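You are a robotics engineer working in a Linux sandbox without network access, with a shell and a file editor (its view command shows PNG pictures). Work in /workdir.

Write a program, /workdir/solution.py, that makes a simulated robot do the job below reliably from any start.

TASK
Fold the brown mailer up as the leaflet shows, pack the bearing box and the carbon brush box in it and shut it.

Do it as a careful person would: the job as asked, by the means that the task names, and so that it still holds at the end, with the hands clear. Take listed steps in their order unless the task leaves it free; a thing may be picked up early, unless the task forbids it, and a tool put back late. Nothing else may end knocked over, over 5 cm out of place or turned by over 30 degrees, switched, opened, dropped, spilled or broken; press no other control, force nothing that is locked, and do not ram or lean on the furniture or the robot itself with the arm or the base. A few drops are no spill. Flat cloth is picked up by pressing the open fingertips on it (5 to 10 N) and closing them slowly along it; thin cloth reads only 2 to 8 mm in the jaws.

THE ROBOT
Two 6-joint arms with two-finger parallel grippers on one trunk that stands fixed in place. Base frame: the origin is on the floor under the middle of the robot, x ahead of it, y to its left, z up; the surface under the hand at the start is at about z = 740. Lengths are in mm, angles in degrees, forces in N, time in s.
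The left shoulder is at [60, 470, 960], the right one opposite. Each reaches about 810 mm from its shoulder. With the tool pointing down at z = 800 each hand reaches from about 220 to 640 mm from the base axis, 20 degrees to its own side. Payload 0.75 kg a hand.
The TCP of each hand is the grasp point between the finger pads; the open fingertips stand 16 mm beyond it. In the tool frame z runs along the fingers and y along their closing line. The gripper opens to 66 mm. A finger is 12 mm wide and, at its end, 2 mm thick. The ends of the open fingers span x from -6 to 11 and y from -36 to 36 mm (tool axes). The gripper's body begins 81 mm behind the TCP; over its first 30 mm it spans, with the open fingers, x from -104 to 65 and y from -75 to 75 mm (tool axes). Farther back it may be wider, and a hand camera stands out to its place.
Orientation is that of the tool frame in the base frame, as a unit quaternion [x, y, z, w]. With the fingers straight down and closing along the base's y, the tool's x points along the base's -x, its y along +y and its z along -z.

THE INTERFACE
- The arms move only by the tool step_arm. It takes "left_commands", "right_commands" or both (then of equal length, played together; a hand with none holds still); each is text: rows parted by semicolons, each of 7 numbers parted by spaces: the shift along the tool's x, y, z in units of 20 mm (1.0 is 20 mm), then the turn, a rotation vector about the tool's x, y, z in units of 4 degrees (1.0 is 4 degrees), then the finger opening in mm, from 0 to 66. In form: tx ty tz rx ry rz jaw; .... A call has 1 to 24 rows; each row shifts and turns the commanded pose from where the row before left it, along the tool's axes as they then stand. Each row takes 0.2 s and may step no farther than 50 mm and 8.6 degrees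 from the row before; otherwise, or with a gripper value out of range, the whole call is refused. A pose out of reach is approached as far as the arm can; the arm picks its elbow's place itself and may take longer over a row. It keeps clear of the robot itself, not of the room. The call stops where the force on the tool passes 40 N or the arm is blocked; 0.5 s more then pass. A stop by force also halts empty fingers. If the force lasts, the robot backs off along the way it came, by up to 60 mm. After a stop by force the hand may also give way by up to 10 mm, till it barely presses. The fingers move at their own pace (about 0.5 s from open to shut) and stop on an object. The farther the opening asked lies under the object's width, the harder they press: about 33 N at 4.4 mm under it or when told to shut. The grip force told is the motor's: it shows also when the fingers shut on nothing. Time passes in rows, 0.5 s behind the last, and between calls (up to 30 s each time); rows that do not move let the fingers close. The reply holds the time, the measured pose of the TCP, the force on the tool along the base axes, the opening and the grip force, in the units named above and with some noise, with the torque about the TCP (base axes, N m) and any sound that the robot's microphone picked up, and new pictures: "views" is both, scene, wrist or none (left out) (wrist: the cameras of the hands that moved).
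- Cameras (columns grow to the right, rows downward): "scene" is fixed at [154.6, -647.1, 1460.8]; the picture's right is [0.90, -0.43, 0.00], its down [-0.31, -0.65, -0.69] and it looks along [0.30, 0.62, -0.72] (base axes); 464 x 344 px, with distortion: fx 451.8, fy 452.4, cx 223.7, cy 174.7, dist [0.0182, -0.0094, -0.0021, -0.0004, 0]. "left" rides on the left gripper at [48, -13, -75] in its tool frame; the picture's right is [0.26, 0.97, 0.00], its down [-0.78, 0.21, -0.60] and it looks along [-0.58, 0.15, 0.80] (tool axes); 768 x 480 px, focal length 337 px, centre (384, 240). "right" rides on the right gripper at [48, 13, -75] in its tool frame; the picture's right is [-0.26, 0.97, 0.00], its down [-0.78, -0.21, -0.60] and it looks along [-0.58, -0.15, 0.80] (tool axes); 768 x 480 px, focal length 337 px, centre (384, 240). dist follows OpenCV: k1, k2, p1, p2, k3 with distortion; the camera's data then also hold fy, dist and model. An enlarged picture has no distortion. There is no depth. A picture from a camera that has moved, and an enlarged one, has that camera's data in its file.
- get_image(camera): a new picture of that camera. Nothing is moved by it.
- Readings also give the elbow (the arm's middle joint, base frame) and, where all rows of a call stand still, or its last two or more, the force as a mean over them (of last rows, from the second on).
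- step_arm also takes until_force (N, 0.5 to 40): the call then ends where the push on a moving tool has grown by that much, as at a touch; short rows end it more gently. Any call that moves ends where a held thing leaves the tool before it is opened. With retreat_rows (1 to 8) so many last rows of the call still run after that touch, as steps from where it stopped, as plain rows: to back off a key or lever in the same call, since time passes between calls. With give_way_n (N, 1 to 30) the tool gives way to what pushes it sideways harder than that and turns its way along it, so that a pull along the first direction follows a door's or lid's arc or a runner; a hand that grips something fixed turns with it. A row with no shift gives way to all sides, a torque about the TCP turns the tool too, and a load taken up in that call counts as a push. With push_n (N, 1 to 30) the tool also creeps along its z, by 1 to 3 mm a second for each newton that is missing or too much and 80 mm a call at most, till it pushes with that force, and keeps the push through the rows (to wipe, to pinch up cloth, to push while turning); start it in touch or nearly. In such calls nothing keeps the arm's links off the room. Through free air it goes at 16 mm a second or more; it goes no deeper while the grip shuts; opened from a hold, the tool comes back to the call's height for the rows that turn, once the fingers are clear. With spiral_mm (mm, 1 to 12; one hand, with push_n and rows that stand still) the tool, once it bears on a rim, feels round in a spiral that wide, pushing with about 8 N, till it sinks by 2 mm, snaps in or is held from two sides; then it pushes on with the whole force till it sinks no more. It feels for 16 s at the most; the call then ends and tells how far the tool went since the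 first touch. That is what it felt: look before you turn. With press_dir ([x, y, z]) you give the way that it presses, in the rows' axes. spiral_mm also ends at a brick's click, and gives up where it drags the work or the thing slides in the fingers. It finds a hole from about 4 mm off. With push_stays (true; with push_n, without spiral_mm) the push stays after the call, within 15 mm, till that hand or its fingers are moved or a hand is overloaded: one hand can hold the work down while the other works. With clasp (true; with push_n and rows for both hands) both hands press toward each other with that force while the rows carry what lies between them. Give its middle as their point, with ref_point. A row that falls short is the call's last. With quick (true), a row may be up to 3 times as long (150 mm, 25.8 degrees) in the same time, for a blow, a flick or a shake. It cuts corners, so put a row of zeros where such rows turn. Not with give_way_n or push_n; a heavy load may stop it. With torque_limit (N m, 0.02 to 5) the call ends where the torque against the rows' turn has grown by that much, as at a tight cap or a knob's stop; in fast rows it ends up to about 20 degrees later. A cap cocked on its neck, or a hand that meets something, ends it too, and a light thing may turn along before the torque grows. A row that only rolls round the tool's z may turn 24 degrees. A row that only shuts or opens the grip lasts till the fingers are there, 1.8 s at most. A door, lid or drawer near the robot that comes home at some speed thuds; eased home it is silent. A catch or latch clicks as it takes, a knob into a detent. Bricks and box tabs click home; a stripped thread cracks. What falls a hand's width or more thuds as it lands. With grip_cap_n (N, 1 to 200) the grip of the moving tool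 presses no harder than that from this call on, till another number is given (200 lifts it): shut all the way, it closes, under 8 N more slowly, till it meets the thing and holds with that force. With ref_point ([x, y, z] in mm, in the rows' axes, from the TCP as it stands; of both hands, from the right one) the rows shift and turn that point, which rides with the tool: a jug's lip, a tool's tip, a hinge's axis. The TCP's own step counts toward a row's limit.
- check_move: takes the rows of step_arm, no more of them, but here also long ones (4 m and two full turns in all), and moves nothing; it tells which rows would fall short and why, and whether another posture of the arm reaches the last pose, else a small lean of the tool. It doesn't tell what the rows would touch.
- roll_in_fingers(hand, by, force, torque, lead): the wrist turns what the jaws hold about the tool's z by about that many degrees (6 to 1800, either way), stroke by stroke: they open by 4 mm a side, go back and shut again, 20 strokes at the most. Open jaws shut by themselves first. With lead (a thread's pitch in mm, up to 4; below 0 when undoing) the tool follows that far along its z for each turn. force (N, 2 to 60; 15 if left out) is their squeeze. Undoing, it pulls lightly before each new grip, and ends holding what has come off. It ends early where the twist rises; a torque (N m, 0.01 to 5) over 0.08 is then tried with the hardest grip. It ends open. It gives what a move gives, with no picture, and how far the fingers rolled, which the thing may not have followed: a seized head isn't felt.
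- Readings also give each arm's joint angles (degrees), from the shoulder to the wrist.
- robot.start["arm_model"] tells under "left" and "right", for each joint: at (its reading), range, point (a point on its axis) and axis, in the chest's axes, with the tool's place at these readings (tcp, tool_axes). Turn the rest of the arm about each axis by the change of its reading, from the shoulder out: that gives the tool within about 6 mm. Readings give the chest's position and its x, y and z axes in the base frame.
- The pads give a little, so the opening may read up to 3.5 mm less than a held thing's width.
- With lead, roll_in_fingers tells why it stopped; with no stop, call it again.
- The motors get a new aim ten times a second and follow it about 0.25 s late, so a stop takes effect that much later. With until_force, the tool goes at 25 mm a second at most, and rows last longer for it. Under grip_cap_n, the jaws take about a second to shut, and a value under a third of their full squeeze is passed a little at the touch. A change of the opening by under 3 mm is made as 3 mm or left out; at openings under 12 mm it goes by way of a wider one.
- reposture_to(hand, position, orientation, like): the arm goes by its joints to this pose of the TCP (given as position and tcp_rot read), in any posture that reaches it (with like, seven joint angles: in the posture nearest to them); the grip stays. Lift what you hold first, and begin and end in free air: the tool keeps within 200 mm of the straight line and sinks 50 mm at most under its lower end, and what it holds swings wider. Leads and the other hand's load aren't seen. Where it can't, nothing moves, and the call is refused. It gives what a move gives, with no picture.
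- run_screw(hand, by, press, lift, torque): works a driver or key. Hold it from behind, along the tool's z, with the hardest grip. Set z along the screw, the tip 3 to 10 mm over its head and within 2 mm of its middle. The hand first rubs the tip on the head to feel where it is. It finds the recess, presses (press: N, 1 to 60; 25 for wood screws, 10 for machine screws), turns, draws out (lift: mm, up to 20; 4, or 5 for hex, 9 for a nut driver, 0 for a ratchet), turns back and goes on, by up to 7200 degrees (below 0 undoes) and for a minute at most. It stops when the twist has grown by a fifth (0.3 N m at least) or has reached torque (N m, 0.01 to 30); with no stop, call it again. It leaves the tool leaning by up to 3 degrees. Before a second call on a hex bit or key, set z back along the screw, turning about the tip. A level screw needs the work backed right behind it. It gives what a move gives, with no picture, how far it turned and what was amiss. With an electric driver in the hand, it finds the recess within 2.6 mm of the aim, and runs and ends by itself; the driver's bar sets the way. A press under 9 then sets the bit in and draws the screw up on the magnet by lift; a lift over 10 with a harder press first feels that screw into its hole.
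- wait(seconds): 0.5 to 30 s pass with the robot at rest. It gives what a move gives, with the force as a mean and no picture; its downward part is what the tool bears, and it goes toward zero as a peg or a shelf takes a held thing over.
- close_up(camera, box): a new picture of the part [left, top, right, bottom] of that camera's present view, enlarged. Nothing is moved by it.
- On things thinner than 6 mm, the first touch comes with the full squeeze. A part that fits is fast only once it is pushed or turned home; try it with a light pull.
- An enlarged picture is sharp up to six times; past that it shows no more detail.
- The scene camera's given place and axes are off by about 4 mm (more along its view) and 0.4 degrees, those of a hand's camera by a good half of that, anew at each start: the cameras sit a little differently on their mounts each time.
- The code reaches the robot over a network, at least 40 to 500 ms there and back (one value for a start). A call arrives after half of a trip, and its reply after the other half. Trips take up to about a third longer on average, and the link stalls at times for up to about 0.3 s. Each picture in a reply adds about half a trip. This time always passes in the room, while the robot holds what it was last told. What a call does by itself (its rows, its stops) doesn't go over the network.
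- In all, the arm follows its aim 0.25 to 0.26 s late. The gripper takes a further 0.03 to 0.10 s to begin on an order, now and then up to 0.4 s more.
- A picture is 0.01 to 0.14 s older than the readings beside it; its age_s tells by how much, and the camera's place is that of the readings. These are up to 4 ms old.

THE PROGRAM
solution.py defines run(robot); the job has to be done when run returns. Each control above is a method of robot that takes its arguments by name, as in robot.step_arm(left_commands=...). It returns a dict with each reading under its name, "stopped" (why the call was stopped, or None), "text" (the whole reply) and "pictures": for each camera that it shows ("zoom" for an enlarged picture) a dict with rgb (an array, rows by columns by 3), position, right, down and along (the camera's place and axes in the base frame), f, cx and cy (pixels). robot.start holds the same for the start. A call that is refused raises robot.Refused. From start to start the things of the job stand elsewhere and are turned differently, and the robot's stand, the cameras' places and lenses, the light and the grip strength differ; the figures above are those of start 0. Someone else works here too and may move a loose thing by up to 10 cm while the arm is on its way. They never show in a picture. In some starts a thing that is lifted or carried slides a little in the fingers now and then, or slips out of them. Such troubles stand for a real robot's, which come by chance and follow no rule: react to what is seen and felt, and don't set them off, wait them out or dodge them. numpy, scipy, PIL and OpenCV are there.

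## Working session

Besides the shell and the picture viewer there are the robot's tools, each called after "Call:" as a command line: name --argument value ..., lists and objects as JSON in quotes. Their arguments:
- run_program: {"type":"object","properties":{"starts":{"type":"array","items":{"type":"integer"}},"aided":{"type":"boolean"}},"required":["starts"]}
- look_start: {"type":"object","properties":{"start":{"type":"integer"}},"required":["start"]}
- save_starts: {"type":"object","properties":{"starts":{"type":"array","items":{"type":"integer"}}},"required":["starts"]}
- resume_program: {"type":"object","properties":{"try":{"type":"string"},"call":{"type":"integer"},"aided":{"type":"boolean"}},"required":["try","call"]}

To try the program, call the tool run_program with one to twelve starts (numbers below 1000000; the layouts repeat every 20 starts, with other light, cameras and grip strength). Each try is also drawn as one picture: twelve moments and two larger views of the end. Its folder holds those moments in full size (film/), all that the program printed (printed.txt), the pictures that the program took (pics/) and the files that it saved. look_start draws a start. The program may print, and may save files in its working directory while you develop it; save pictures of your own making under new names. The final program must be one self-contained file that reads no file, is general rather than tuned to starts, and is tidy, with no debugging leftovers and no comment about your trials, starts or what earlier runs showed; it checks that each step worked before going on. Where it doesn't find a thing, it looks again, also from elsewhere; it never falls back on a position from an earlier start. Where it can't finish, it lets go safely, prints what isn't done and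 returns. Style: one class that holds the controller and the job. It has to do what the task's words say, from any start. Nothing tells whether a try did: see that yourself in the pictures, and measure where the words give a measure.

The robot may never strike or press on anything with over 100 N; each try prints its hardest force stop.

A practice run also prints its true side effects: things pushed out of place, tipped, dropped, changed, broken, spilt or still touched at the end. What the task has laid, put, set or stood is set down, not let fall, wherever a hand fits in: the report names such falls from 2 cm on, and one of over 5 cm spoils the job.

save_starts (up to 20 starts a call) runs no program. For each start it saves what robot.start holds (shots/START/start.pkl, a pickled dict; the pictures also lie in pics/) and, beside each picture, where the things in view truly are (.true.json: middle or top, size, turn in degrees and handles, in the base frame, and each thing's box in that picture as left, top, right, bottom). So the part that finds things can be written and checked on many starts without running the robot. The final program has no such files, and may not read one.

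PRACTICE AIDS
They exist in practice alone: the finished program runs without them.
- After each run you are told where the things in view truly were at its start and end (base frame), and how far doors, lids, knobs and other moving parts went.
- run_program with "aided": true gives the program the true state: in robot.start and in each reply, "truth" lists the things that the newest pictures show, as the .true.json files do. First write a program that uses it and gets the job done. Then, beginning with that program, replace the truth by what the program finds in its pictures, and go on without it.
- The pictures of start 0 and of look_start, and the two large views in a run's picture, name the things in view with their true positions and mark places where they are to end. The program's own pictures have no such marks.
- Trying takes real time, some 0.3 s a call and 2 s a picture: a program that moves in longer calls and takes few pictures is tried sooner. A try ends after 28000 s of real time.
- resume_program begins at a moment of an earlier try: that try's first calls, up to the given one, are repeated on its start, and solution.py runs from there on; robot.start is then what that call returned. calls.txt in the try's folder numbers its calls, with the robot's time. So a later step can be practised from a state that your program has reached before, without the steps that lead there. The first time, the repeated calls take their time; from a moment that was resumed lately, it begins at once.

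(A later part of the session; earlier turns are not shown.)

Call:
run_program --starts '[0,1,2,3,4,5,6,7,8,9]' --aided true

```text
start 0: the program ran to its end; ended at 1202 s after 788 calls; force stops 2, the hardest at 43 N; side effects: none; picture: runs/070_start0/film.png
truly, at the start (base frame, mm): brown mailer middle [357.0, -37.0, 741.0], turned -59.0 degrees; bearing box middle [464.0, 227.0, 749.0], turned 65.0 degrees; brown mailer inside top [361.0, -35.0, 743.0], turned -59.0 degrees; carbon brush box middle [345.0, -319.0, 748.0], turned -41.0 degrees; brown mailer left back ear middle [369.0, 104.0, 741.0], turned to 0.0 degrees (shut 90.0, open 0.0); brown mailer left wall top middle [279.0, 93.0, 741.0], turned to 0.0 degrees (shut 90.0, open 0.0); brown mailer left inner wall middle [263.0, 119.0, 741.0], turned to 0.0 degrees (shut 90.0, open 0.0); brown mailer left outer wall middle [295.0, 66.0, 741.0], turned to -0.0 degrees (shut 90.0, open 0.0); brown mailer right front ear middle [346.0, -178.0, 741.0], turned to -0.0 degrees (shut 90.0, open 0.0); brown mailer left lid wing middle [448.0, 137.0, 741.0], turned to 0.0 degrees (shut 90.0, open 0.0); brown mailer front wall middle [286.0, -80.0, 741.0], turned to 0.0 degrees (shut 90.0, open 0.0); brown mailer right outer wall middle [420.0, -141.0, 741.0], turned to -0.0 degrees (shut 90.0, open 0.0); brown mailer right wall top middle [436.0, -167.0, 741.0], turned to 0.0 degrees (shut 90.0, open 0.0); brown mailer left front ear middle [227.0, 18.0, 741.0], turned to -0.0 degrees (shut 90.0, open 0.0); brown mailer back wall middle [429.0, 6.0, 741.0], turned to -0.0 degrees (shut 90.0, open 0.0); brown mailer right inner wall middle [451.0, -193.0, 741.0], turned to 0.0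 degrees (shut 90.0, open 0.0)
truly, at the end (base frame, mm): brown mailer middle [387.0, -15.0, 741.0], turned -91.0 degrees; bearing box middle [462.0, 261.0, 749.0], turned 179.0 degrees; brown mailer inside top [391.0, -15.0, 743.0], turned -91.0 degrees; carbon brush box middle [345.0, -319.0, 748.0], turned -41.0 degrees; brown mailer right lid wing middle [446.0, -119.0, 853.0], turned to 1.0 degrees (shut 90.0, open 0.0); brown mailer left lid wing middle [451.0, 85.0, 852.0], turned to -0.7 degrees (shut 90.0, open 0.0); brown mailer left inner wall middle [389.0, 96.0, 809.0], turned to 81.6 degrees (shut 90.0, open 0.0); brown mailer left wall top middle [390.0, 114.0, 788.0], turned to 3.4 degrees (shut 90.0, open 0.0); brown mailer right inner wall middle [383.0, -195.0, 752.0], turned to 21.3 degrees (shut 90.0, open 0.0); brown mailer tuck flap middle [453.0, -17.0, 930.0], turned to 0.7 degrees (shut 90.0, open 0.0); brown mailer right front ear middle [352.0, -103.0, 769.0], turned to 92.3 degrees (shut 90.0, open 0.0); brown mailer right wall top middle [384.0, -167.0, 742.0], turned to 0.3 degrees (shut 90.0, open 0.0); brown mailer left outer wall middle [389.0, 95.0, 763.0], turned to 51.9 degrees (shut 90.0, open 0.0); brown mailer left front ear middle [356.0, 74.0, 769.0], turned to 92.9 degrees (shut 90.0, open 0.0); brown mailer right back ear middle [418.0, -107.0, 769.0], turned to 87.2 degrees (shut 90.0, open 0.0); brown mailer right outer wall middle [385.0, -136.0, 742.0], turned to 0.5 degrees (shut 90.0, open 0.0)
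truly, parts that move: brown mailer left back ear turns from 90 (shut) to 0 (open) degrees: 0 at the start, -32.4 to 147.7 on the way, 85.8 at the end; brown mailer left wall top turns from 90 (shut) to 0 (open) degrees: 0 at the start, -22.1 to 59.9 on the way, 3.4 at the end; brown mailer left inner wall turns from 90 (shut) to 0 (open) degrees: 0 at the start, 0 to 141 on the way, 81.6 at the end; brown mailer left outer wall turns from 90 (shut) to 0 (open) degrees: -0 at the start, -0.2 to 90.8 on the way, 51.9 at the end; brown mailer right front ear turns from 90 (shut) to 0 (open) degrees: -0 at the start, -27.9 to 159.2 on the way, 92.3 at the end; brown mailer left lid wing turns from 90 (shut) to 0 (open) degrees: 0 at the start, -1.2 to 0.7 on the way, -0.7 at the end; brown mailer front wall turns from 90 (shut) to 0 (open) degrees: 0 at the start, 0 to 146.3 on the way, 87 at the end; brown mailer right outer wall turns from 90 (shut) to 0 (open) degrees: -0 at the start, -3.7 to 0.6 on the way, 0.5 at the end
Trouble: a move was stopped: stopped in row 2 (left hand): the force on the tool passed its limit at 43 N (the readings are from after the stop); the commanded pose is now the measured one
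Trouble: a move was stopped: stopped in row 4 (left hand): the force on the tool passed its limit at 40 N (the readings are from after the stop); the commanded pose is now the measured one
Stopped, as bending the left outer didn't work. Not done: rolling the side walls over, packing the two boxes, shutting the lid.

start 1: the program ran to its end; ended at 1417 s after 924 calls; force stops 2, the hardest at 48 N; side effects: none; picture: runs/070_start1/film.png
truly, at the start (base frame, mm): brown mailer middle [355.0, 30.0, 741.0], turned -120.0 degrees; bearing box middle [456.0, 352.0, 749.0], turned -76.0 degrees; brown mailer inside top [358.0, 28.0, 743.0], turned -120.0 degrees; carbon brush box middle [340.0, -280.0, 748.0], turned 112.0 degrees; brown mailer left front ear middle [340.0, 171.0, 741.0], turned to -0.0 degrees (shut 90.0, open 0.0); brown mailer left outer wall middle [415.0, 135.0, 741.0], turned to -0.0 degrees (shut 90.0, open 0.0); brown mailer left wall top middle [430.0, 162.0, 741.0], turned to 0.0 degrees (shut 90.0, open 0.0); brown mailer left inner wall middle [445.0, 188.0, 741.0], turned to 0.0 degrees (shut 90.0, open 0.0); brown mailer front wall middle [282.0, 72.0, 741.0], turned to 0.0 degrees (shut 90.0, open 0.0); brown mailer left back ear middle [484.0, 88.0, 741.0], turned to 0.0 degrees (shut 90.0, open 0.0); brown mailer back wall middle [428.0, -12.0, 741.0], turned to -0.0 degrees (shut 90.0, open 0.0); brown mailer right back ear middle [370.0, -111.0, 741.0], turned to 0.0 degrees (shut 90.0, open 0.0); brown mailer right wall top middle [279.0, -102.0, 741.0], turned to 0.0 degrees (shut 90.0, open 0.0); brown mailer right outer wall middle [295.0, -75.0, 741.0], turned to -0.0 degrees (shut 90.0, open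 0.0); brown mailer right inner wall middle [264.0, -128.0, 741.0], turned to 0.0 degrees (shut 90.0, open 0.0); brown mailer left lid wing middle [551.0, 35.0, 741.0], turned to 0.0 degrees (shut 90.0, open 0.0)
truly, at the end (base frame, mm): brown mailer middle [372.0, 7.0, 741.0], turned -86.0 degrees; bearing box middle [374.0, 36.0, 752.0], turned -176.0 degrees; brown mailer inside top [376.0, 7.0, 743.0], turned -86.0 degrees; carbon brush box middle [340.0, -280.0, 748.0], turned 112.0 degrees; brown mailer left lid wing middle [423.0, 112.0, 853.0], turned to 1.9 degrees (shut 90.0, open 0.0); brown mailer right lid wing middle [437.0, -91.0, 853.0], turned to 1.2 degrees (shut 90.0, open 0.0); green plug middle [348.0, -368.0, 770.0], turned -90.0 degrees; black plug middle [310.0, -368.0, 770.0], turned -90.0 degrees; brown mailer left wall top middle [366.0, 97.0, 796.0], turned to 92.1 degrees (shut 90.0, open 0.0); brown mailer right wall top middle [378.0, -83.0, 796.0], turned to 92.4 degrees (shut 90.0, open 0.0); brown plug middle [386.0, -368.0, 770.0], turned -90.0 degrees; brown mailer tuck flap middle [431.0, 11.0, 930.0], turned to 0.1 degrees (shut 90.0, open 0.0); blue plug middle [424.0, -368.0, 770.0], turned -90.0 degrees; brown mailer right front ear middle [346.0, -85.0, 768.0], turned to 89.5 degrees (shut 90.0, open 0.0); brown mailer left outer wall middle [366.0, 100.0, 769.0], turned to 89.5 degrees (shut 90.0, open 0.0); brown mailer right outer wall middle [378.0, -87.0, 769.0], turned to 89.5 degrees (shut 90.0, open 0.0)
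truly, parts that move: brown mailer left front ear turns from 90 (shut) to 0 (open) degrees: -0 at the start, -48.8 to 156.2 on the way, 89.5 at the end; brown mailer left outer wall turns from 90 (shut) to 0 (open) degrees: -0 at the start, -6.4 to 90.5 on the way, 89.5 at the end; brown mailer left wall top turns from 90 (shut) to 0 (open) degrees: 0 at the start, -0.1 to 96.4 on the way, 92.1 at the end; brown mailer left inner wall turns from 90 (shut) to 0 (open) degrees: 0 at the start, 0 to 112.6 on the way, 87.1 at the end; brown mailer front wall turns from 90 (shut) to 0 (open) degrees: 0 at the start, 0 to 152.1 on the way, 89.3 at the end; brown mailer left back ear turns from 90 (shut) to 0 (open) degrees: 0 at the start, -30.3 to 155.4 on the way, 89.5 at the end; brown mailer back wall turns from 90 (shut) to 0 (open) degrees: -0 at the start, -0 to 148.9 on the way, 89.3 at the end; brown mailer right back ear turns from 90 (shut) to 0 (open) degrees: 0 at the start, -30.3 to 154.3 on the way, 89.5 at the end
Trouble: a move was stopped: stopped in row 1 (left hand): the force on the tool passed its limit at 40 N (the readings are from after the stop); the commanded pose is now the measured one
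Trouble: the carbon brush box is no longer where it was
Trouble: a move was stopped: stopped in row 4 (right hand): the force on the tool passed its limit at 48 N (the readings are from after the stop); the commanded pose is now the measured one
Trouble: the carbon brush box is no longer where it was
Trouble: the carbon brush box is no longer where it was
Trouble: the carbon brush box is no longer where it was
Trouble: the carbon brush box is no longer where it was
Stopped, as packing the carbon brush box didn't work. Not done: packing the two boxes, shutting the lid.

start 2: the program ran to its end; ended at 1363 s after 904 calls; force stops 0; side effects: none; picture: runs/070_start2/film.png
truly, at the start (base frame, mm): brown mailer middle [340.0, -144.0, 741.0], turned -105.0 degrees; bearing box middle [415.0, 164.0, 749.0], turned -87.0 degrees; brown mailer inside top [344.0, -145.0, 743.0], turned -105.0 degrees; carbon brush box middle [417.0, -440.0, 748.0], turned 177.0 degrees; brown mailer left inner wall middle [388.0, 32.0, 741.0], turned to 0.0 degrees (shut 90.0, open 0.0); brown mailer left wall top middle [380.0, 2.0, 741.0], turned to 0.0 degrees (shut 90.0, open 0.0); brown mailer left outer wall middle [372.0, -27.0, 741.0], turned to -0.0 degrees (shut 90.0, open 0.0); brown mailer left front ear middle [291.0, -11.0, 741.0], turned to -0.0 degrees (shut 90.0, open 0.0); brown mailer right back ear middle [389.0, -277.0, 741.0], turned to 0.0 degrees (shut 90.0, open 0.0); brown mailer right outer wall middle [308.0, -261.0, 741.0], turned to -0.0 degrees (shut 90.0, open 0.0); brown mailer right wall top middle [300.0, -290.0, 741.0], turned to 0.0 degrees (shut 90.0, open 0.0); brown mailer right inner wall middle [292.0, -320.0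, 741.0], turned to 0.0 degrees (shut 90.0, open 0.0); brown mailer left back ear middle [450.0, -55.0, 741.0], turned to 0.0 degrees (shut 90.0, open 0.0); brown mailer right lid wing middle [475.0, -287.0, 741.0], turned to 0.0 degrees (shut 90.0, open 0.0); brown mailer back wall middle [421.0, -166.0, 741.0], turned to -0.0 degrees (shut 90.0, open 0.0); brown mailer right front ear middle [230.0, -233.0, 741.0], turned to -0.0 degrees (shut 90.0, open 0.0)
truly, at the end (base frame, mm): brown mailer left wall top middle [377.0, 82.0, 797.0], turned to 86.1 degrees (shut 90.0, open 0.0); brown mailer right wall top middle [386.0, -98.0, 797.0], turned to 89.5 degrees (shut 90.0, open 0.0); brown mailer left outer wall middle [376.0, 85.0, 769.0], turned to 89.5 degrees (shut 90.0, open 0.0); brown mailer left lid wing middle [377.0, 74.0, 774.0], turned to 89.8 degrees (shut 90.0, open 0.0); brown mailer right outer wall middle [386.0, -101.0, 769.0], turned to 89.5 degrees (shut 90.0, open 0.0); brown mailer left inner wall middle [377.0, 78.0, 770.0], turned to 93.1 degrees (shut 90.0, open 0.0); brown mailer right lid wing middle [386.0, -90.0, 774.0], turned to 89.4 degrees (shut 90.0, open 0.0); brown mailer right inner wall middle [386.0, -94.0, 770.0], turned to 89.7 degrees (shut 90.0, open 0.0); folded work shorts middle [412.0, 387.0, 764.0], turned -89.0 degrees; folded work shorts middle [403.0, 382.0, 748.0], turned -91.0 degrees; brown mailer lid middle [382.0, -8.0, 794.0], turned to 91.2 degrees (shut 90.0, open 0.0); brown mailer front wall middle [324.0, -11.0, 769.0], turned to 89.2 degrees (shut 90.0, open 0.0); brown mailer tuck flap middle [327.0, -11.0, 768.0], turned to 88.4 degrees (shut 90.0, open 0.0); brown mailer back wall middle [437.0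, -5.0, 769.0], turned to 91.2 degrees (shut 90.0, open 0.0); green plug middle [348.0, -568.0, 770.0], turned -90.0 degrees; black plug middle [310.0, -568.0, 770.0], turned -90.0 degrees
truly, parts that move: brown mailer left inner wall turns from 90 (shut) to 0 (open) degrees: 0 at the start, 0 to 111.6 on the way, 93.1 at the end; brown mailer left wall top turns from 90 (shut) to 0 (open) degrees: 0 at the start, -0.1 to 93.7 on the way, 86.1 at the end; brown mailer left outer wall turns from 90 (shut) to 0 (open) degrees: -0 at the start, -6.3 to 90.5 on the way, 89.5 at the end; brown mailer left front ear turns from 90 (shut) to 0 (open) degrees: -0 at the start, -45.1 to 157 on the way, 89.5 at the end; brown mailer right back ear turns from 90 (shut) to 0 (open) degrees: 0 at the start, -33.1 to 152.2 on the way, 89.5 at the end; brown mailer right outer wall turns from 90 (shut) to 0 (open) degrees: -0 at the start, -4 to 90.5 on the way, 89.5 at the end; brown mailer right wall top turns from 90 (shut) to 0 (open) degrees: 0 at the start, 0 to 97.2 on the way, 89.5 at the end; brown mailer right inner wall turns from 90 (shut) to 0 (open) degrees: 0 at the start, -0.1 to 110.3 on the way, 89.7 at the end
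The mailer is folded, packed and shut.

start 3: the program ran to its end; ended at 1179 s after 793 calls; force stops 2, the hardest at 40 N; side effects: none; picture: runs/070_start3/film.png
truly, at the start (base frame, mm): brown mailer middle [400.0, -139.0, 741.0], turned -92.0 degrees; bearing box middle [515.0, 159.0, 749.0], turned -105.0 degrees; brown mailer inside top [404.0, -139.0, 743.0], turned -92.0 degrees; carbon brush box middle [510.0, -423.0, 748.0], turned -62.0 degrees; brown mailer right inner wall middle [393.0, -321.0, 741.0], turned to 0.0 degrees (shut 90.0, open 0.0); brown mailer right wall top middle [394.0, -291.0, 741.0], turned to 0.0 degrees (shut 90.0, open 0.0); brown mailer right outer wall middle [395.0, -260.0, 741.0], turned to -0.0 degrees (shut 90.0, open 0.0); brown mailer right back ear middle [478.0, -257.0, 741.0], turned to 0.0 degrees (shut 90.0, open 0.0); brown mailer right front ear middle [313.0, -250.0, 741.0], turned to -0.0 degrees (shut 90.0, open 0.0); brown mailer left inner wall middle [407.0, 43.0, 741.0], turned to 0.0 degrees (shut 90.0, open 0.0); brown mailer left wall top middle [405.0, 13.0, 741.0], turned to 0.0 degrees (shut 90.0, open 0.0); brown mailer left front ear middle [321.0, -21.0, 741.0], turned to -0.0 degrees (shut 90.0, open 0.0); brown mailer left outer wall middle [404.0, -18.0, 741.0], turned to -0.0 degrees (shut 90.0, open 0.0); brown mailer right lid wing middle [563.0, -247.0, 741.0], turned to 0.0 degrees (shut 90.0, open 0.0); green plug middle [398.0, -568.0, 770.0], turned -90.0 degrees; brown plug middle [436.0, -568.0, 770.0], turned -90.0 degrees
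truly, at the end (base frame, mm): brown mailer middle [382.0, -24.0, 741.0], turned -95.0 degrees; brown mailer inside top [386.0, -24.0, 743.0], turned -95.0 degrees; carbon brush box middle [510.0, -423.0, 748.0], turned -62.0 degrees; brown mailer right lid wing middle [437.0, -131.0, 852.0], turned to 0.0 degrees (shut 90.0, open 0.0); brown mailer left lid wing middle [454.0, 73.0, 852.0], turned to 1.1 degrees (shut 90.0, open 0.0); brown mailer left inner wall middle [392.0, 86.0, 806.0], turned to 87.7 degrees (shut 90.0, open 0.0); brown mailer left wall top middle [393.0, 105.0, 788.0], turned to 3.8 degrees (shut 90.0, open 0.0); brown mailer right inner wall middle [367.0, -204.0, 751.0], turned to 19.2 degrees (shut 90.0, open 0.0); brown mailer tuck flap middle [451.0, -29.0, 930.0], turned to -0.0 degrees (shut 90.0, open 0.0); brown mailer right wall top middle [370.0, -175.0, 742.0], turned to -0.1 degrees (shut 90.0, open 0.0); brown mailer right front ear middle [343.0, -110.0, 768.0], turned to 90.0 degrees (shut 90.0, open 0.0); brown mailer left outer wall middle [392.0, 86.0, 763.0], turned to 51.7 degrees (shut 90.0, open 0.0); brown mailer left front ear middle [358.0, 69.0, 768.0], turned to 89.5 degrees (shut 90.0, open 0.0); brown mailer right back ear middle [408.0, -117.0, 769.0], turned to 87.7 degrees (shut 90.0, open 0.0); brown mailer right outer wall middle [372.0, -144.0, 742.0], turned to 0.4 degrees (shut 90.0, open 0.0); brown mailer lid middle [445.0, -29.0, 851.0], turned to -1.3 degrees (shut 90.0, open 0.0)
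truly, parts that move: brown mailer right inner wall turns from 90 (shut) to 0 (open) degrees: 0 at the start, 0 to 48.8 on the way, 19.2 at the end; brown mailer right wall top turns from 90 (shut) to 0 (open) degrees: 0 at the start, -0.1 to 14 on the way, -0.1 at the end; brown mailer right outer wall turns from 90 (shut) to 0 (open) degrees: -0 at the start, -3.6 to 2.2 on the way, 0.4 at the end; brown mailer right back ear turns from 90 (shut) to 0 (open) degrees: 0 at the start, -30.4 to 153.5 on the way, 87.7 at the end; brown mailer right front ear turns from 90 (shut) to 0 (open) degrees: -0 at the start, -40.8 to 156.4 on the way, 90 at the end; brown mailer left inner wall turns from 90 (shut) to 0 (open) degrees: 0 at the start, 0 to 151.1 on the way, 87.7 at the end; brown mailer left wall top turns from 90 (shut) to 0 (open) degrees: 0 at the start, -20.5 to 60.2 on the way, 3.8 at the end; brown mailer left front ear turns from 90 (shut) to 0 (open) degrees: -0 at the start, -40.8 to 159.3 on the way, 89.5 at the end
Trouble: a move was stopped: stopped in row 3 (left hand): the force on the tool passed its limit at 40 N (the readings are from after the stop); the commanded pose is now the measured one
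Trouble: a move was stopped: stopped in row 3 (left hand): the force on the tool passed its limit at 40 N (the readings are from after the stop); the commanded pose is now the measured one
Stopped, as bending the left outer didn't work. Not done: rolling the side walls over, packing the two boxes, shutting the lid.

start 4: the program ran to its end; ended at 1583 s after 944 calls; force stops 0; side effects: none; picture: runs/070_start4/film.png
truly, at the start (base frame, mm): brown mailer middle [352.0, 74.0, 741.0], turned -85.0 degrees; bearing box middle [453.0, 258.0, 749.0], turned 11.0 degrees; brown mailer inside top [356.0, 74.0, 743.0], turned -85.0 degrees; carbon brush box middle [388.0, -243.0, 748.0], turned -110.0 degrees; brown mailer right inner wall middle [367.0, -107.0, 741.0], turned to 0.0 degrees (shut 90.0, open 0.0); brown mailer right wall top middle [364.0, -77.0, 741.0], turned to 0.0 degrees (shut 90.0, open 0.0); brown mailer right outer wall middle [362.0, -47.0, 741.0], turned to -0.0 degrees (shut 90.0, open 0.0); brown mailer right front ear middle [279.0, -47.0, 741.0], turned to -0.0 degrees (shut 90.0, open 0.0); brown mailer left outer wall middle [343.0, 195.0, 741.0], turned to -0.0 degrees (shut 90.0, open 0.0); brown mailer left front ear middle [261.0, 182.0, 741.0], turned to -0.0 degrees (shut 90.0, open 0.0); brown mailer left wall top middle [340.0, 226.0, 741.0], turned to 0.0 degrees (shut 90.0, open 0.0); brown mailer right back ear middle [444.0, -34.0, 741.0], turned to 0.0 degrees (shut 90.0, open 0.0); brown mailer left inner wall middle [338.0, 256.0, 741.0], turned to 0.0 degrees (shut 90.0, open 0.0); brown mailer front wall middle [269.0, 68.0, 741.0], turned to 0.0 degrees (shut 90.0, open 0.0); brown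 mailer left back ear middle [426.0, 195.0, 741.0], turned to 0.0 degrees (shut 90.0, open 0.0); brown mailer back wall middle [436.0, 81.0, 741.0], turned to -0.0 degrees (shut 90.0, open 0.0)
truly, at the end (base frame, mm): brown mailer left wall top middle [373.0, 91.0, 796.0], turned to 93.1 degrees (shut 90.0, open 0.0); brown mailer right wall top middle [381.0, -90.0, 797.0], turned to 89.3 degrees (shut 90.0, open 0.0); brown mailer left outer wall middle [373.0, 94.0, 769.0], turned to 89.5 degrees (shut 90.0, open 0.0); green plug middle [348.0, -418.0, 770.0], turned -90.0 degrees; brown mailer right outer wall middle [381.0, -93.0, 769.0], turned to 89.5 degrees (shut 90.0, open 0.0); black plug middle [310.0, -418.0, 770.0], turned -90.0 degrees; brown mailer left lid wing middle [374.0, 82.0, 774.0], turned to 89.9 degrees (shut 90.0, open 0.0); brown mailer right lid wing middle [381.0, -81.0, 774.0], turned to 90.3 degrees (shut 90.0, open 0.0); brown mailer left inner wall middle [373.0, 87.0, 769.0], turned to 86.1 degrees (shut 90.0, open 0.0); brown mailer right inner wall middle [381.0, -86.0, 770.0], turned to 89.9 degrees (shut 90.0, open 0.0); brown plug middle [386.0, -418.0, 770.0], turned -90.0 degrees; blue plug middle [424.0, -418.0, 770.0], turned -90.0 degrees; brown mailer lid middle [378.0, 0.0, 794.0], turned to 91.4 degrees (shut 90.0, open 0.0); brown mailer front wall middle [320.0, -2.0, 769.0], turned to 89.3 degrees (shut 90.0, open 0.0); brown mailer tuck flap middle [323.0, -2.0, 768.0], turned to 88.1 degrees (shut 90.0, open 0.0); brown mailer back wall middle [433.0, 3.0, 769.0], turned to 91.0 degrees (shut 90.0, open 0.0)
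truly, parts that move: brown mailer right inner wall turns from 90 (shut) to 0 (open) degrees: 0 at the start, 0 to 111.2 on the way, 89.9 at the end; brown mailer right wall top turns from 90 (shut) to 0 (open) degrees: 0 at the start, 0 to 98 on the way, 89.3 at the end; brown mailer right outer wall turns from 90 (shut) to 0 (open) degrees: -0 at the start, -4.4 to 90.5 on the way, 89.5 at the end; brown mailer right front ear turns from 90 (shut) to 0 (open) degrees: -0 at the start, -36.9 to 155.2 on the way, 89.5 at the end; brown mailer left outer wall turns from 90 (shut) to 0 (open) degrees: -0 at the start, -6.2 to 90.5 on the way, 89.5 at the end; brown mailer left front ear turns from 90 (shut) to 0 (open) degrees: -0 at the start, -36.9 to 153.8 on the way, 89.5 at the end; brown mailer left wall top turns from 90 (shut) to 0 (open) degrees: 0 at the start, 0 to 94 on the way, 93.1 at the end; brown mailer right back ear turns from 90 (shut) to 0 (open) degrees: 0 at the start, -30.4 to 151.9 on the way, 89.5 at the end
Trouble: the bearing box isn't in the fingers
The mailer is folded, packed and shut.

start 5: the program ran to its end; ended at 211 s after 159 calls; force stops 0; side effects: none; picture: runs/070_start5/film.png
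truly, at the start (base frame, mm): brown mailer middle [391.0, -26.0, 741.0], turned -36.0 degrees; bearing box middle [456.0, 246.0, 749.0], turned 41.0 degrees; brown mailer inside top [394.0, -23.0, 743.0], turned -36.0 degrees; carbon brush box middle [425.0, -269.0, 748.0], turned 4.0 degrees; brown mailer left back ear middle [347.0, 108.0, 741.0], turned to 0.0 degrees (shut 90.0, open 0.0); brown mailer right front ear middle [436.0, -161.0, 741.0], turned to -0.0 degrees (shut 90.0, open 0.0); brown mailer left outer wall middle [293.0, 44.0, 741.0], turned to -0.0 degrees (shut 90.0, open 0.0); brown mailer front wall middle [343.0, -94.0, 741.0], turned to 0.0 degrees (shut 90.0, open 0.0); brown mailer left wall top middle [268.0, 62.0, 741.0], turned to 0.0 degrees (shut 90.0, open 0.0); brown mailer left inner wall middle [244.0, 80.0, 741.0], turned to 0.0 degrees (shut 90.0, open 0.0); brown mailer left lid wing middle [406.0, 169.0, 741.0], turned to 0.0 degrees (shut 90.0, open 0.0); brown mailer back wall middle [441.0, 42.0, 741.0], turned to -0.0 degrees (shut 90.0, open 0.0); brown mailer right outer wall middle [490.0, -97.0, 741.0], turned to -0.0 degrees (shut 90.0, open 0.0); brown mailer left front ear middle [250.0, -27.0, 741.0], turned to -0.0 degrees (shut 90.0, open 0.0); brown mailer lid middle [489.0, 109.0, 741.0], turned to -0.0 degrees (shut 90.0, open 0.0); brown mailer right wall top middle [515.0, -115.0, 741.0], turned to 0.0 degrees (shut 90.0, open 0.0)
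truly, at the end (base frame, mm): brown mailer middle [391.0, -26.0, 741.0], turned -36.0 degrees; bearing box middle [456.0, 246.0, 749.0], turned 41.0 degrees; brown mailer inside top [394.0, -23.0, 743.0], turned -36.0 degrees; carbon brush box middle [425.0, -269.0, 748.0], turned 4.0 degrees; brown mailer left lid wing middle [406.0, 169.0, 741.0], turned to 0.0 degrees (shut 90.0, open 0.0); brown mailer left back ear middle [347.0, 108.0, 741.0], turned to 0.0 degrees (shut 90.0, open 0.0); green plug middle [348.0, -468.0, 770.0], turned -90.0 degrees; black plug middle [310.0, -468.0, 770.0], turned -90.0 degrees; brown plug middle [386.0, -468.0, 770.0], turned -90.0 degrees; brown mailer right front ear middle [436.0, -161.0, 741.0], turned to -0.0 degrees (shut 90.0, open 0.0); brown mailer left inner wall middle [244.0, 80.0, 741.0], turned to 0.0 degrees (shut 90.0, open 0.0); brown mailer left wall top middle [268.0, 62.0, 741.0], turned to 0.0 degrees (shut 90.0, open 0.0); blue plug middle [424.0, -468.0, 770.0], turned -90.0 degrees; brown mailer left outer wall middle [293.0, 44.0, 741.0], turned to -0.0 degrees (shut 90.0, open 0.0); brown mailer front wall middle [343.0, -94.0, 741.0], turned to 0.0 degrees (shut 90.0, open 0.0); brown mailer lid middle [489.0, 109.0, 741.0], turned to -0.0 degrees (shut 90.0, open 0.0)
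truly, parts that move: brown mailer left back ear turns from 90 (shut) to 0 (open) degrees: 0 at the start, 0 to 0 on the way, 0 at the end; brown mailer right front ear turns from 90 (shut) to 0 (open) degrees: -0 at the start, -0 to -0 on the way, -0 at the end; brown mailer left outer wall turns from 90 (shut) to 0 (open) degrees: -0 at the start, -0 to -0 on the way, -0 at the end; brown mailer front wall turns from 90 (shut) to 0 (open) degrees: 0 at the start, 0 to 0 on the way, 0 at the end; brown mailer left wall top turns from 90 (shut) to 0 (open) degrees: 0 at the start, 0 to 0 on the way, 0 at the end; brown mailer left inner wall turns from 90 (shut) to 0 (open) degrees: 0 at the start, 0 to 0 on the way, 0 at the end; brown mailer left lid wing turns from 90 (shut) to 0 (open) degrees: 0 at the start, 0 to 0 on the way, 0 at the end; brown mailer back wall turns from 90 (shut) to 0 (open) degrees: -0 at the start, -0 to -0 on the way, -0 at the end
Trouble: the left hand can't reach [358. 103. 798.]
Trouble: the left hand can't reach [358. 103. 798.]
Trouble: the left hand can't reach [358. 103. 798.]
Trouble: the left hand can't reach [358. 103. 798.]
Trouble: the left hand can't reach [359. 103. 798.]
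Trouble: the left hand can't reach [359. 103. 798.]
Trouble: the left hand can't reach [358. 103. 798.]
Trouble: the left hand can't reach [358. 102. 798.]
Stopped, as bending the back didn't work. Not done: starting the creases, raising the front and back walls, turning the ears in, rolling the side walls over, packing the two boxes, shutting the lid.

start 6: the program ran to its end; ended at 1960 s after 1068 calls; force stops 0; side effects: none; picture: runs/070_start6/film.png
truly, at the start (base frame, mm): brown mailer middle [355.0, -75.0, 741.0], turned 0.0 degrees; bearing box middle [468.0, 196.0, 749.0], turned 5.0 degrees; brown mailer inside top [355.0, -71.0, 743.0], turned 0.0 degrees; carbon brush box middle [343.0, -415.0, 748.0], turned 30.0 degrees; brown mailer lid middle [355.0, 91.0, 741.0], turned to -0.0 degrees (shut 90.0, open 0.0); brown mailer back wall middle [355.0, 9.0, 741.0], turned to -0.0 degrees (shut 90.0, open 0.0); brown mailer tuck flap middle [355.0, 170.0, 741.0], turned to -0.0 degrees (shut 90.0, open 0.0); brown mailer left lid wing middle [253.0, 93.0, 741.0], turned to 0.0 degrees (shut 90.0, open 0.0); brown mailer right lid wing middle [457.0, 93.0, 741.0], turned to 0.0 degrees (shut 90.0, open 0.0); brown mailer left back ear middle [240.0, 8.0, 741.0], turned to 0.0 degrees (shut 90.0, open 0.0); brown mailer right back ear middle [470.0, 8.0, 741.0], turned to 0.0 degrees (shut 90.0, open 0.0); brown mailer left outer wall middle [234.0, -75.0, 741.0], turned to -0.0 degrees (shut 90.0, open 0.0); brown mailer right outer wall middle [476.0, -75.0, 741.0], turned to -0.0 degrees (shut 90.0, open 0.0); brown mailer front wall middle [355.0, -159.0, 741.0], turned to 0.0 degrees (shut 90.0, open 0.0); brown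 mailer left wall top middle [203.0, -75.0, 741.0], turned to -0.0 degrees (shut 90.0, open 0.0); brown mailer right wall top middle [507.0, -75.0, 741.0], turned to 0.0 degrees (shut 90.0, open 0.0)
truly, at the end (base frame, mm): brown mailer left wall top middle [373.0, 80.0, 797.0], turned to 85.9 degrees (shut 90.0, open 0.0); brown mailer right wall top middle [381.0, -100.0, 796.0], turned to 93.0 degrees (shut 90.0, open 0.0); brown mailer left outer wall middle [373.0, 83.0, 769.0], turned to 89.5 degrees (shut 90.0, open 0.0); brown mailer left lid wing middle [374.0, 72.0, 774.0], turned to 88.9 degrees (shut 90.0, open 0.0); brown mailer left inner wall middle [374.0, 76.0, 770.0], turned to 93.4 degrees (shut 90.0, open 0.0); brown mailer right outer wall middle [381.0, -103.0, 769.0], turned to 89.5 degrees (shut 90.0, open 0.0); brown mailer right lid wing middle [381.0, -92.0, 774.0], turned to 89.0 degrees (shut 90.0, open 0.0); brown mailer right inner wall middle [381.0, -96.0, 769.0], turned to 86.3 degrees (shut 90.0, open 0.0); brown mailer lid middle [378.0, -10.0, 794.0], turned to 91.3 degrees (shut 90.0, open 0.0); folded work shorts middle [412.0, 437.0, 764.0], turned -89.0 degrees; brown mailer front wall middle [320.0, -12.0, 769.0], turned to 89.3 degrees (shut 90.0, open 0.0); brown mailer tuck flap middle [323.0, -12.0, 768.0], turned to 88.3 degrees (shut 90.0, open 0.0); green plug middle [348.0, -518.0, 770.0], turned -90.0 degrees; black plug middle [310.0, -518.0, 770.0], turned -90.0 degrees; brown plug middle [386.0, -518.0, 770.0], turned -90.0 degrees; folded work shorts middle [403.0, 432.0, 748.0], turned -91.0 degrees
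truly, parts that move: brown mailer lid turns from 90 (shut) to 0 (open) degrees: -0 at the start, -2.3 to 91.3 on the way, 91.3 at the end; brown mailer back wall turns from 90 (shut) to 0 (open) degrees: -0 at the start, -0 to 150.8 on the way, 91.1 at the end; brown mailer tuck flap turns from 90 (shut) to 0 (open) degrees: -0 at the start, -0 to 123.9 on the way, 88.3 at the end; brown mailer left lid wing turns from 90 (shut) to 0 (open) degrees: 0 at the start, -5.1 to 150.4 on the way, 88.9 at the end; brown mailer right lid wing turns from 90 (shut) to 0 (open) degrees: 0 at the start, -13 to 154.2 on the way, 89 at the end; brown mailer left back ear turns from 90 (shut) to 0 (open) degrees: 0 at the start, -37.2 to 155.9 on the way, 89.5 at the end; brown mailer right back ear turns from 90 (shut) to 0 (open) degrees: 0 at the start, -37.2 to 154.3 on the way, 89.5 at the end; brown mailer left outer wall turns from 90 (shut) to 0 (open) degrees: -0 at the start, -0.1 to 90.5 on the way, 89.5 at the end
Trouble: the mailer has been moved
The mailer is folded, packed and shut.

start 7: the program ran to its end; ended at 1527 s after 787 calls; force stops 0; side effects: none; picture: runs/070_start7/film.png
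truly, at the start (base frame, mm): brown mailer middle [359.0, -31.0, 741.0], turned -83.0 degrees; bearing box middle [389.0, 297.0, 749.0], turned -65.0 degrees; brown mailer inside top [363.0, -31.0, 743.0], turned -83.0 degrees; carbon brush box middle [466.0, -324.0, 748.0], turned -35.0 degrees; brown mailer right inner wall middle [381.0, -212.0, 741.0], turned to 0.0 degrees (shut 90.0, open 0.0); brown mailer right wall top middle [377.0, -182.0, 741.0], turned to 0.0 degrees (shut 90.0, open 0.0); brown mailer left wall top middle [340.0, 120.0, 741.0], turned to 0.0 degrees (shut 90.0, open 0.0); brown mailer left inner wall middle [337.0, 150.0, 741.0], turned to 0.0 degrees (shut 90.0, open 0.0); brown mailer left outer wall middle [344.0, 89.0, 741.0], turned to -0.0 degrees (shut 90.0, open 0.0); brown mailer right outer wall middle [373.0, -151.0, 741.0], turned to -0.0 degrees (shut 90.0, open 0.0); brown mailer left front ear middle [263.0, 73.0, 741.0], turned to -0.0 degrees (shut 90.0, open 0.0); brown mailer left back ear middle [427.0, 93.0, 741.0], turned to 0.0 degrees (shut 90.0, open 0.0); brown mailer right back ear middle [454.0, -135.0, 741.0], turned to 0.0 degrees (shut 90.0, open 0.0); green plug middle [348.0, -418.0, 770.0], turned -90.0 degrees; brown plug middle [386.0, -418.0, 770.0], turned -90.0 degrees; black plug middle [310.0, -418.0, 770.0], turned -90.0 degrees
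truly, at the end (base frame, mm): brown mailer left wall top middle [380.0, 97.0, 796.0], turned to 93.1 degrees (shut 90.0, open 0.0); brown mailer right wall top middle [387.0, -84.0, 797.0], turned to 88.6 degrees (shut 90.0, open 0.0); brown mailer left outer wall middle [380.0, 100.0, 769.0], turned to 89.5 degrees (shut 90.0, open 0.0); brown mailer left lid wing middle [381.0, 89.0, 774.0], turned to 88.8 degrees (shut 90.0, open 0.0); brown mailer right outer wall middle [387.0, -87.0, 769.0], turned to 89.5 degrees (shut 90.0, open 0.0); green plug middle [348.0, -418.0, 770.0], turned -90.0 degrees; brown mailer left inner wall middle [380.0, 93.0, 769.0], turned to 86.2 degrees (shut 90.0, open 0.0); brown mailer right lid wing middle [387.0, -76.0, 774.0], turned to 88.9 degrees (shut 90.0, open 0.0); black plug middle [310.0, -418.0, 770.0], turned -90.0 degrees; brown plug middle [386.0, -418.0, 770.0], turned -90.0 degrees; brown mailer right inner wall middle [387.0, -80.0, 770.0], turned to 90.6 degrees (shut 90.0, open 0.0); blue plug middle [424.0, -418.0, 770.0], turned -90.0 degrees; brown mailer lid middle [384.0, 7.0, 794.0], turned to 91.2 degrees (shut 90.0, open 0.0); brown mailer front wall middle [327.0, 4.0, 769.0], turned to 89.2 degrees (shut 90.0, open 0.0); brown mailer tuck flap middle [330.0, 4.0, 768.0], turned to 88.3 degrees (shut 90.0, open 0.0); brown mailer back wall middle [440.0, 9.0, 769.0], turned to 91.2 degrees (shut 90.0, open 0.0)
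truly, parts that move: brown mailer right inner wall turns from 90 (shut) to 0 (open) degrees: 0 at the start, 0 to 110.1 on the way, 90.6 at the end; brown mailer right wall top turns from 90 (shut) to 0 (open) degrees: 0 at the start, 0 to 98 on the way, 88.6 at the end; brown mailer left wall top turns from 90 (shut) to 0 (open) degrees: 0 at the start, 0 to 95 on the way, 93.1 at the end; brown mailer left inner wall turns from 90 (shut) to 0 (open) degrees: 0 at the start, 0 to 114.6 on the way, 86.2 at the end; brown mailer left outer wall turns from 90 (shut) to 0 (open) degrees: -0 at the start, -6.3 to 90.5 on the way, 89.5 at the end; brown mailer right outer wall turns from 90 (shut) to 0 (open) degrees: -0 at the start, -0.2 to 90.5 on the way, 89.5 at the end; brown mailer left front ear turns from 90 (shut) to 0 (open) degrees: -0 at the start, -39.4 to 154.2 on the way, 89.5 at the end; brown mailer left back ear turns from 90 (shut) to 0 (open) degrees: 0 at the start, -35.5 to 151.5 on the way, 89.5 at the end
The mailer is folded, packed and shut.

start 8: the program ran to its end; ended at 418 s after 270 calls; force stops 0; side effects: none; picture: runs/070_start8/film.png
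truly, at the start (base frame, mm): brown mailer middle [344.0, 108.0, 741.0], turned -94.0 degrees; bearing box middle [465.0, 312.0, 749.0], turned 37.0 degrees; brown mailer inside top [348.0, 108.0, 743.0], turned -94.0 degrees; carbon brush box middle [395.0, -195.0, 748.0], turned 63.0 degrees; brown mailer right inner wall middle [332.0, -74.0, 741.0], turned to 0.0 degrees (shut 90.0, open 0.0); brown mailer right wall top middle [334.0, -43.0, 741.0], turned to 0.0 degrees (shut 90.0, open 0.0); brown mailer right outer wall middle [336.0, -13.0, 741.0], turned to -0.0 degrees (shut 90.0, open 0.0); brown mailer right back ear middle [419.0, -12.0, 741.0], turned to 0.0 degrees (shut 90.0, open 0.0); brown mailer right front ear middle [254.0, -1.0, 741.0], turned to -0.0 degrees (shut 90.0, open 0.0); brown mailer right lid wing middle [504.0, -5.0, 741.0], turned to 0.0 degrees (shut 90.0, open 0.0); brown mailer back wall middle [428.0, 102.0, 741.0], turned to -0.0 degrees (shut 90.0, open 0.0); brown mailer front wall middle [260.0, 114.0, 741.0], turned to 0.0 degrees (shut 90.0, open 0.0); brown mailer lid middle [510.0, 97.0, 741.0], turned to -0.0 degrees (shut 90.0, open 0.0); brown mailer left inner wall middle [356.0, 290.0, 741.0], turned to 0.0 degrees (shut 90.0, open 0.0); brown mailer left wall top middle [354.0, 260.0, 741.0], turned to 0.0 degrees (shut 90.0, open 0.0); brown mailer left outer wall middle [352.0, 229.0, 741.0], turned to -0.0 degrees (shut 90.0, open 0.0)
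truly, at the end (base frame, mm): brown mailer middle [291.0, 107.0, 741.0], turned -86.0 degrees; bearing box middle [465.0, 312.0, 749.0], turned 37.0 degrees; brown mailer inside top [295.0, 107.0, 743.0], turned -86.0 degrees; carbon brush box middle [395.0, -195.0, 748.0], turned 63.0 degrees; brown mailer left inner wall middle [278.0, 288.0, 742.0], turned to -0.0 degrees (shut 90.0, open 0.0); brown mailer left back ear middle [365.0, 227.0, 747.0], turned to 0.5 degrees (shut 90.0, open 0.0); brown mailer left wall top middle [280.0, 258.0, 742.0], turned to 0.2 degrees (shut 90.0, open 0.0); brown mailer left outer wall middle [282.0, 227.0, 742.0], turned to 0.0 degrees (shut 90.0, open 0.0); brown mailer left lid wing middle [449.0, 221.0, 762.0], turned to 1.1 degrees (shut 90.0, open 0.0); brown mailer right inner wall middle [305.0, -75.0, 742.0], turned to -0.0 degrees (shut 90.0, open 0.0); green plug middle [348.0, -368.0, 770.0], turned -90.0 degrees; brown mailer right wall top middle [303.0, -45.0, 742.0], turned to 0.0 degrees (shut 90.0, open 0.0); black plug middle [310.0, -368.0, 770.0], turned -90.0 degrees; brown plug middle [386.0, -368.0, 770.0], turned -90.0 degrees; blue plug middle [424.0, -368.0, 770.0], turned -90.0 degrees; brown mailer left front ear middle [200.0, 215.0, 742.0], turned to 1.2 degrees (shut 90.0, open 0.0)
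truly, parts that move: brown mailer right inner wall turns from 90 (shut) to 0 (open) degrees: 0 at the start, 0 to 0 on the way, -0 at the end; brown mailer right wall top turns from 90 (shut) to 0 (open) degrees: 0 at the start, 0 to 0 on the way, 0 at the end; brown mailer right outer wall turns from 90 (shut) to 0 (open) degrees: -0 at the start, -0 to -0 on the way, -0 at the end; brown mailer right back ear turns from 90 (shut) to 0 (open) degrees: 0 at the start, 0 to 0 on the way, 0 at the end; brown mailer right front ear turns from 90 (shut) to 0 (open) degrees: -0 at the start, -0 to -0 on the way, -0 at the end; brown mailer right lid wing turns from 90 (shut) to 0 (open) degrees: 0 at the start, 0 to 0 on the way, -0 at the end; brown mailer back wall turns from 90 (shut) to 0 (open) degrees: -0 at the start, -0 to 37.5 on the way, 10.9 at the end; brown mailer front wall turns from 90 (shut) to 0 (open) degrees: 0 at the start, 0 to 0.6 on the way, 0.6 at the end
Stopped, as bending the back didn't work. Not done: starting the creases, raising the front and back walls, turning the ears in, rolling the side walls over, packing the two boxes, shutting the lid.

start 9: the program ran to its end; ended at 1389 s after 857 calls; force stops 4, the hardest at 45 N; side effects: none; picture: runs/070_start9/film.png
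truly, at the start (base frame, mm): brown mailer middle [353.0, -64.0, 741.0], turned -18.0 degrees; bearing box middle [469.0, 237.0, 749.0], turned 121.0 degrees; brown mailer inside top [354.0, -60.0, 743.0], turned -18.0 degrees; carbon brush box middle [370.0, -366.0, 748.0], turned -179.0 degrees; brown mailer front wall middle [327.0, -143.0, 741.0], turned to 0.0 degrees (shut 90.0, open 0.0); brown mailer right front ear middle [436.0, -178.0, 741.0], turned to -0.0 degrees (shut 90.0, open 0.0); brown mailer left lid wing middle [309.0, 128.0, 741.0], turned to 0.0 degrees (shut 90.0, open 0.0); brown mailer lid middle [405.0, 94.0, 741.0], turned to -0.0 degrees (shut 90.0, open 0.0); brown mailer back wall middle [380.0, 16.0, 741.0], turned to -0.0 degrees (shut 90.0, open 0.0); brown mailer left back ear middle [270.0, 51.0, 741.0], turned to 0.0 degrees (shut 90.0, open 0.0); brown mailer right outer wall middle [468.0, -102.0, 741.0], turned to -0.0 degrees (shut 90.0, open 0.0); brown mailer tuck flap middle [430.0, 169.0, 741.0], turned to -0.0 degrees (shut 90.0, open 0.0); brown mailer left front ear middle [218.0, -106.0, 741.0], turned to -0.0 degrees (shut 90.0, open 0.0); brown mailer right wall top middle [497.0, -111.0, 741.0], turned to 0.0 degrees (shut 90.0, open 0.0); brown mailer left outer wall middle [238.0, -26.0, 741.0], turned to -0.0 degrees (shut 90.0, open 0.0); green plug middle [348.0, -468.0, 770.0], turned -90.0 degrees
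truly, at the end (base frame, mm): brown mailer middle [384.0, -2.0, 741.0], turned -84.0 degrees; bearing box middle [472.0, 264.0, 749.0], turned -180.0 degrees; brown mailer inside top [388.0, -1.0, 743.0], turned -84.0 degrees; carbon brush box middle [370.0, -366.0, 748.0], turned -179.0 degrees; brown mailer left lid wing middle [431.0, 106.0, 853.0], turned to -0.9 degrees (shut 90.0, open 0.0); brown mailer right lid wing middle [430.0, -81.0, 853.0], turned to 86.4 degrees (shut 90.0, open 0.0); brown mailer right wall top middle [395.0, -110.0, 798.0], turned to 9.1 degrees (shut 90.0, open 0.0); brown mailer left wall top middle [374.0, 88.0, 797.0], turned to 87.8 degrees (shut 90.0, open 0.0); brown mailer tuck flap middle [443.0, 4.0, 930.0], turned to 0.8 degrees (shut 90.0, open 0.0); brown mailer right inner wall middle [392.0, -84.0, 799.0], turned to 101.4 degrees (shut 90.0, open 0.0); brown mailer left outer wall middle [374.0, 91.0, 769.0], turned to 89.5 degrees (shut 90.0, open 0.0); brown mailer left inner wall middle [375.0, 84.0, 770.0], turned to 91.4 degrees (shut 90.0, open 0.0); brown mailer right outer wall middle [394.0, -102.0, 768.0], turned to 73.7 degrees (shut 90.0, open 0.0); brown mailer right front ear middle [362.0, -94.0, 767.0], turned to 91.2 degrees (shut 90.0, open 0.0); brown mailer left back ear middle [406.0, 91.0, 768.0], turned to 89.5 degrees (shut 90.0, open 0.0); brown mailer lid middle [442.0, 4.0, 851.0], turned to -0.9 degrees (shut 90.0, open 0.0)
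truly, parts that move: brown mailer front wall turns from 90 (shut) to 0 (open) degrees: 0 at the start, 0 to 149.8 on the way, 90.8 at the end; brown mailer right front ear turns from 90 (shut) to 0 (open) degrees: -0 at the start, -38.5 to 157.5 on the way, 91.2 at the end; brown mailer left lid wing turns from 90 (shut) to 0 (open) degrees: 0 at the start, -1.5 to 0 on the way, -0.9 at the end; brown mailer lid turns from 90 (shut) to 0 (open) degrees: -0 at the start, -2.1 to 7.6 on the way, -0.9 at the end; brown mailer back wall turns from 90 (shut) to 0 (open) degrees: -0 at the start, -0 to 149.6 on the way, 89.5 at the end; brown mailer left back ear turns from 90 (shut) to 0 (open) degrees: 0 at the start, -32.9 to 144.2 on the way, 89.5 at the end; brown mailer right outer wall turns from 90 (shut) to 0 (open) degrees: -0 at the start, -3.8 to 91.1 on the way, 73.7 at the end; brown mailer tuck flap turns from 90 (shut) to 0 (open) degrees: -0 at the start, -0 to 1.4 on the way, 0.8 at the end
Trouble: a move was out of reach
Trouble: a move was stopped: stopped in row 3 (right hand): the force on the tool passed its limit at 40 N (the readings are from after the stop); the commanded pose is now the measured one
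Trouble: a move was stopped: stopped in row 2 (right hand): the force on the tool passed its limit at 44 N (the readings are from after the stop); the commanded pose is now the measured one
Trouble: a move was stopped: stopped in row 2 (right hand): the force on the tool passed its limit at 45 N (the readings are from after the stop); the commanded pose is now the measured one
Stopped, as bending the right outer didn't work. Not done: rolling the side walls over, packing the two boxes, shutting the lid.
```

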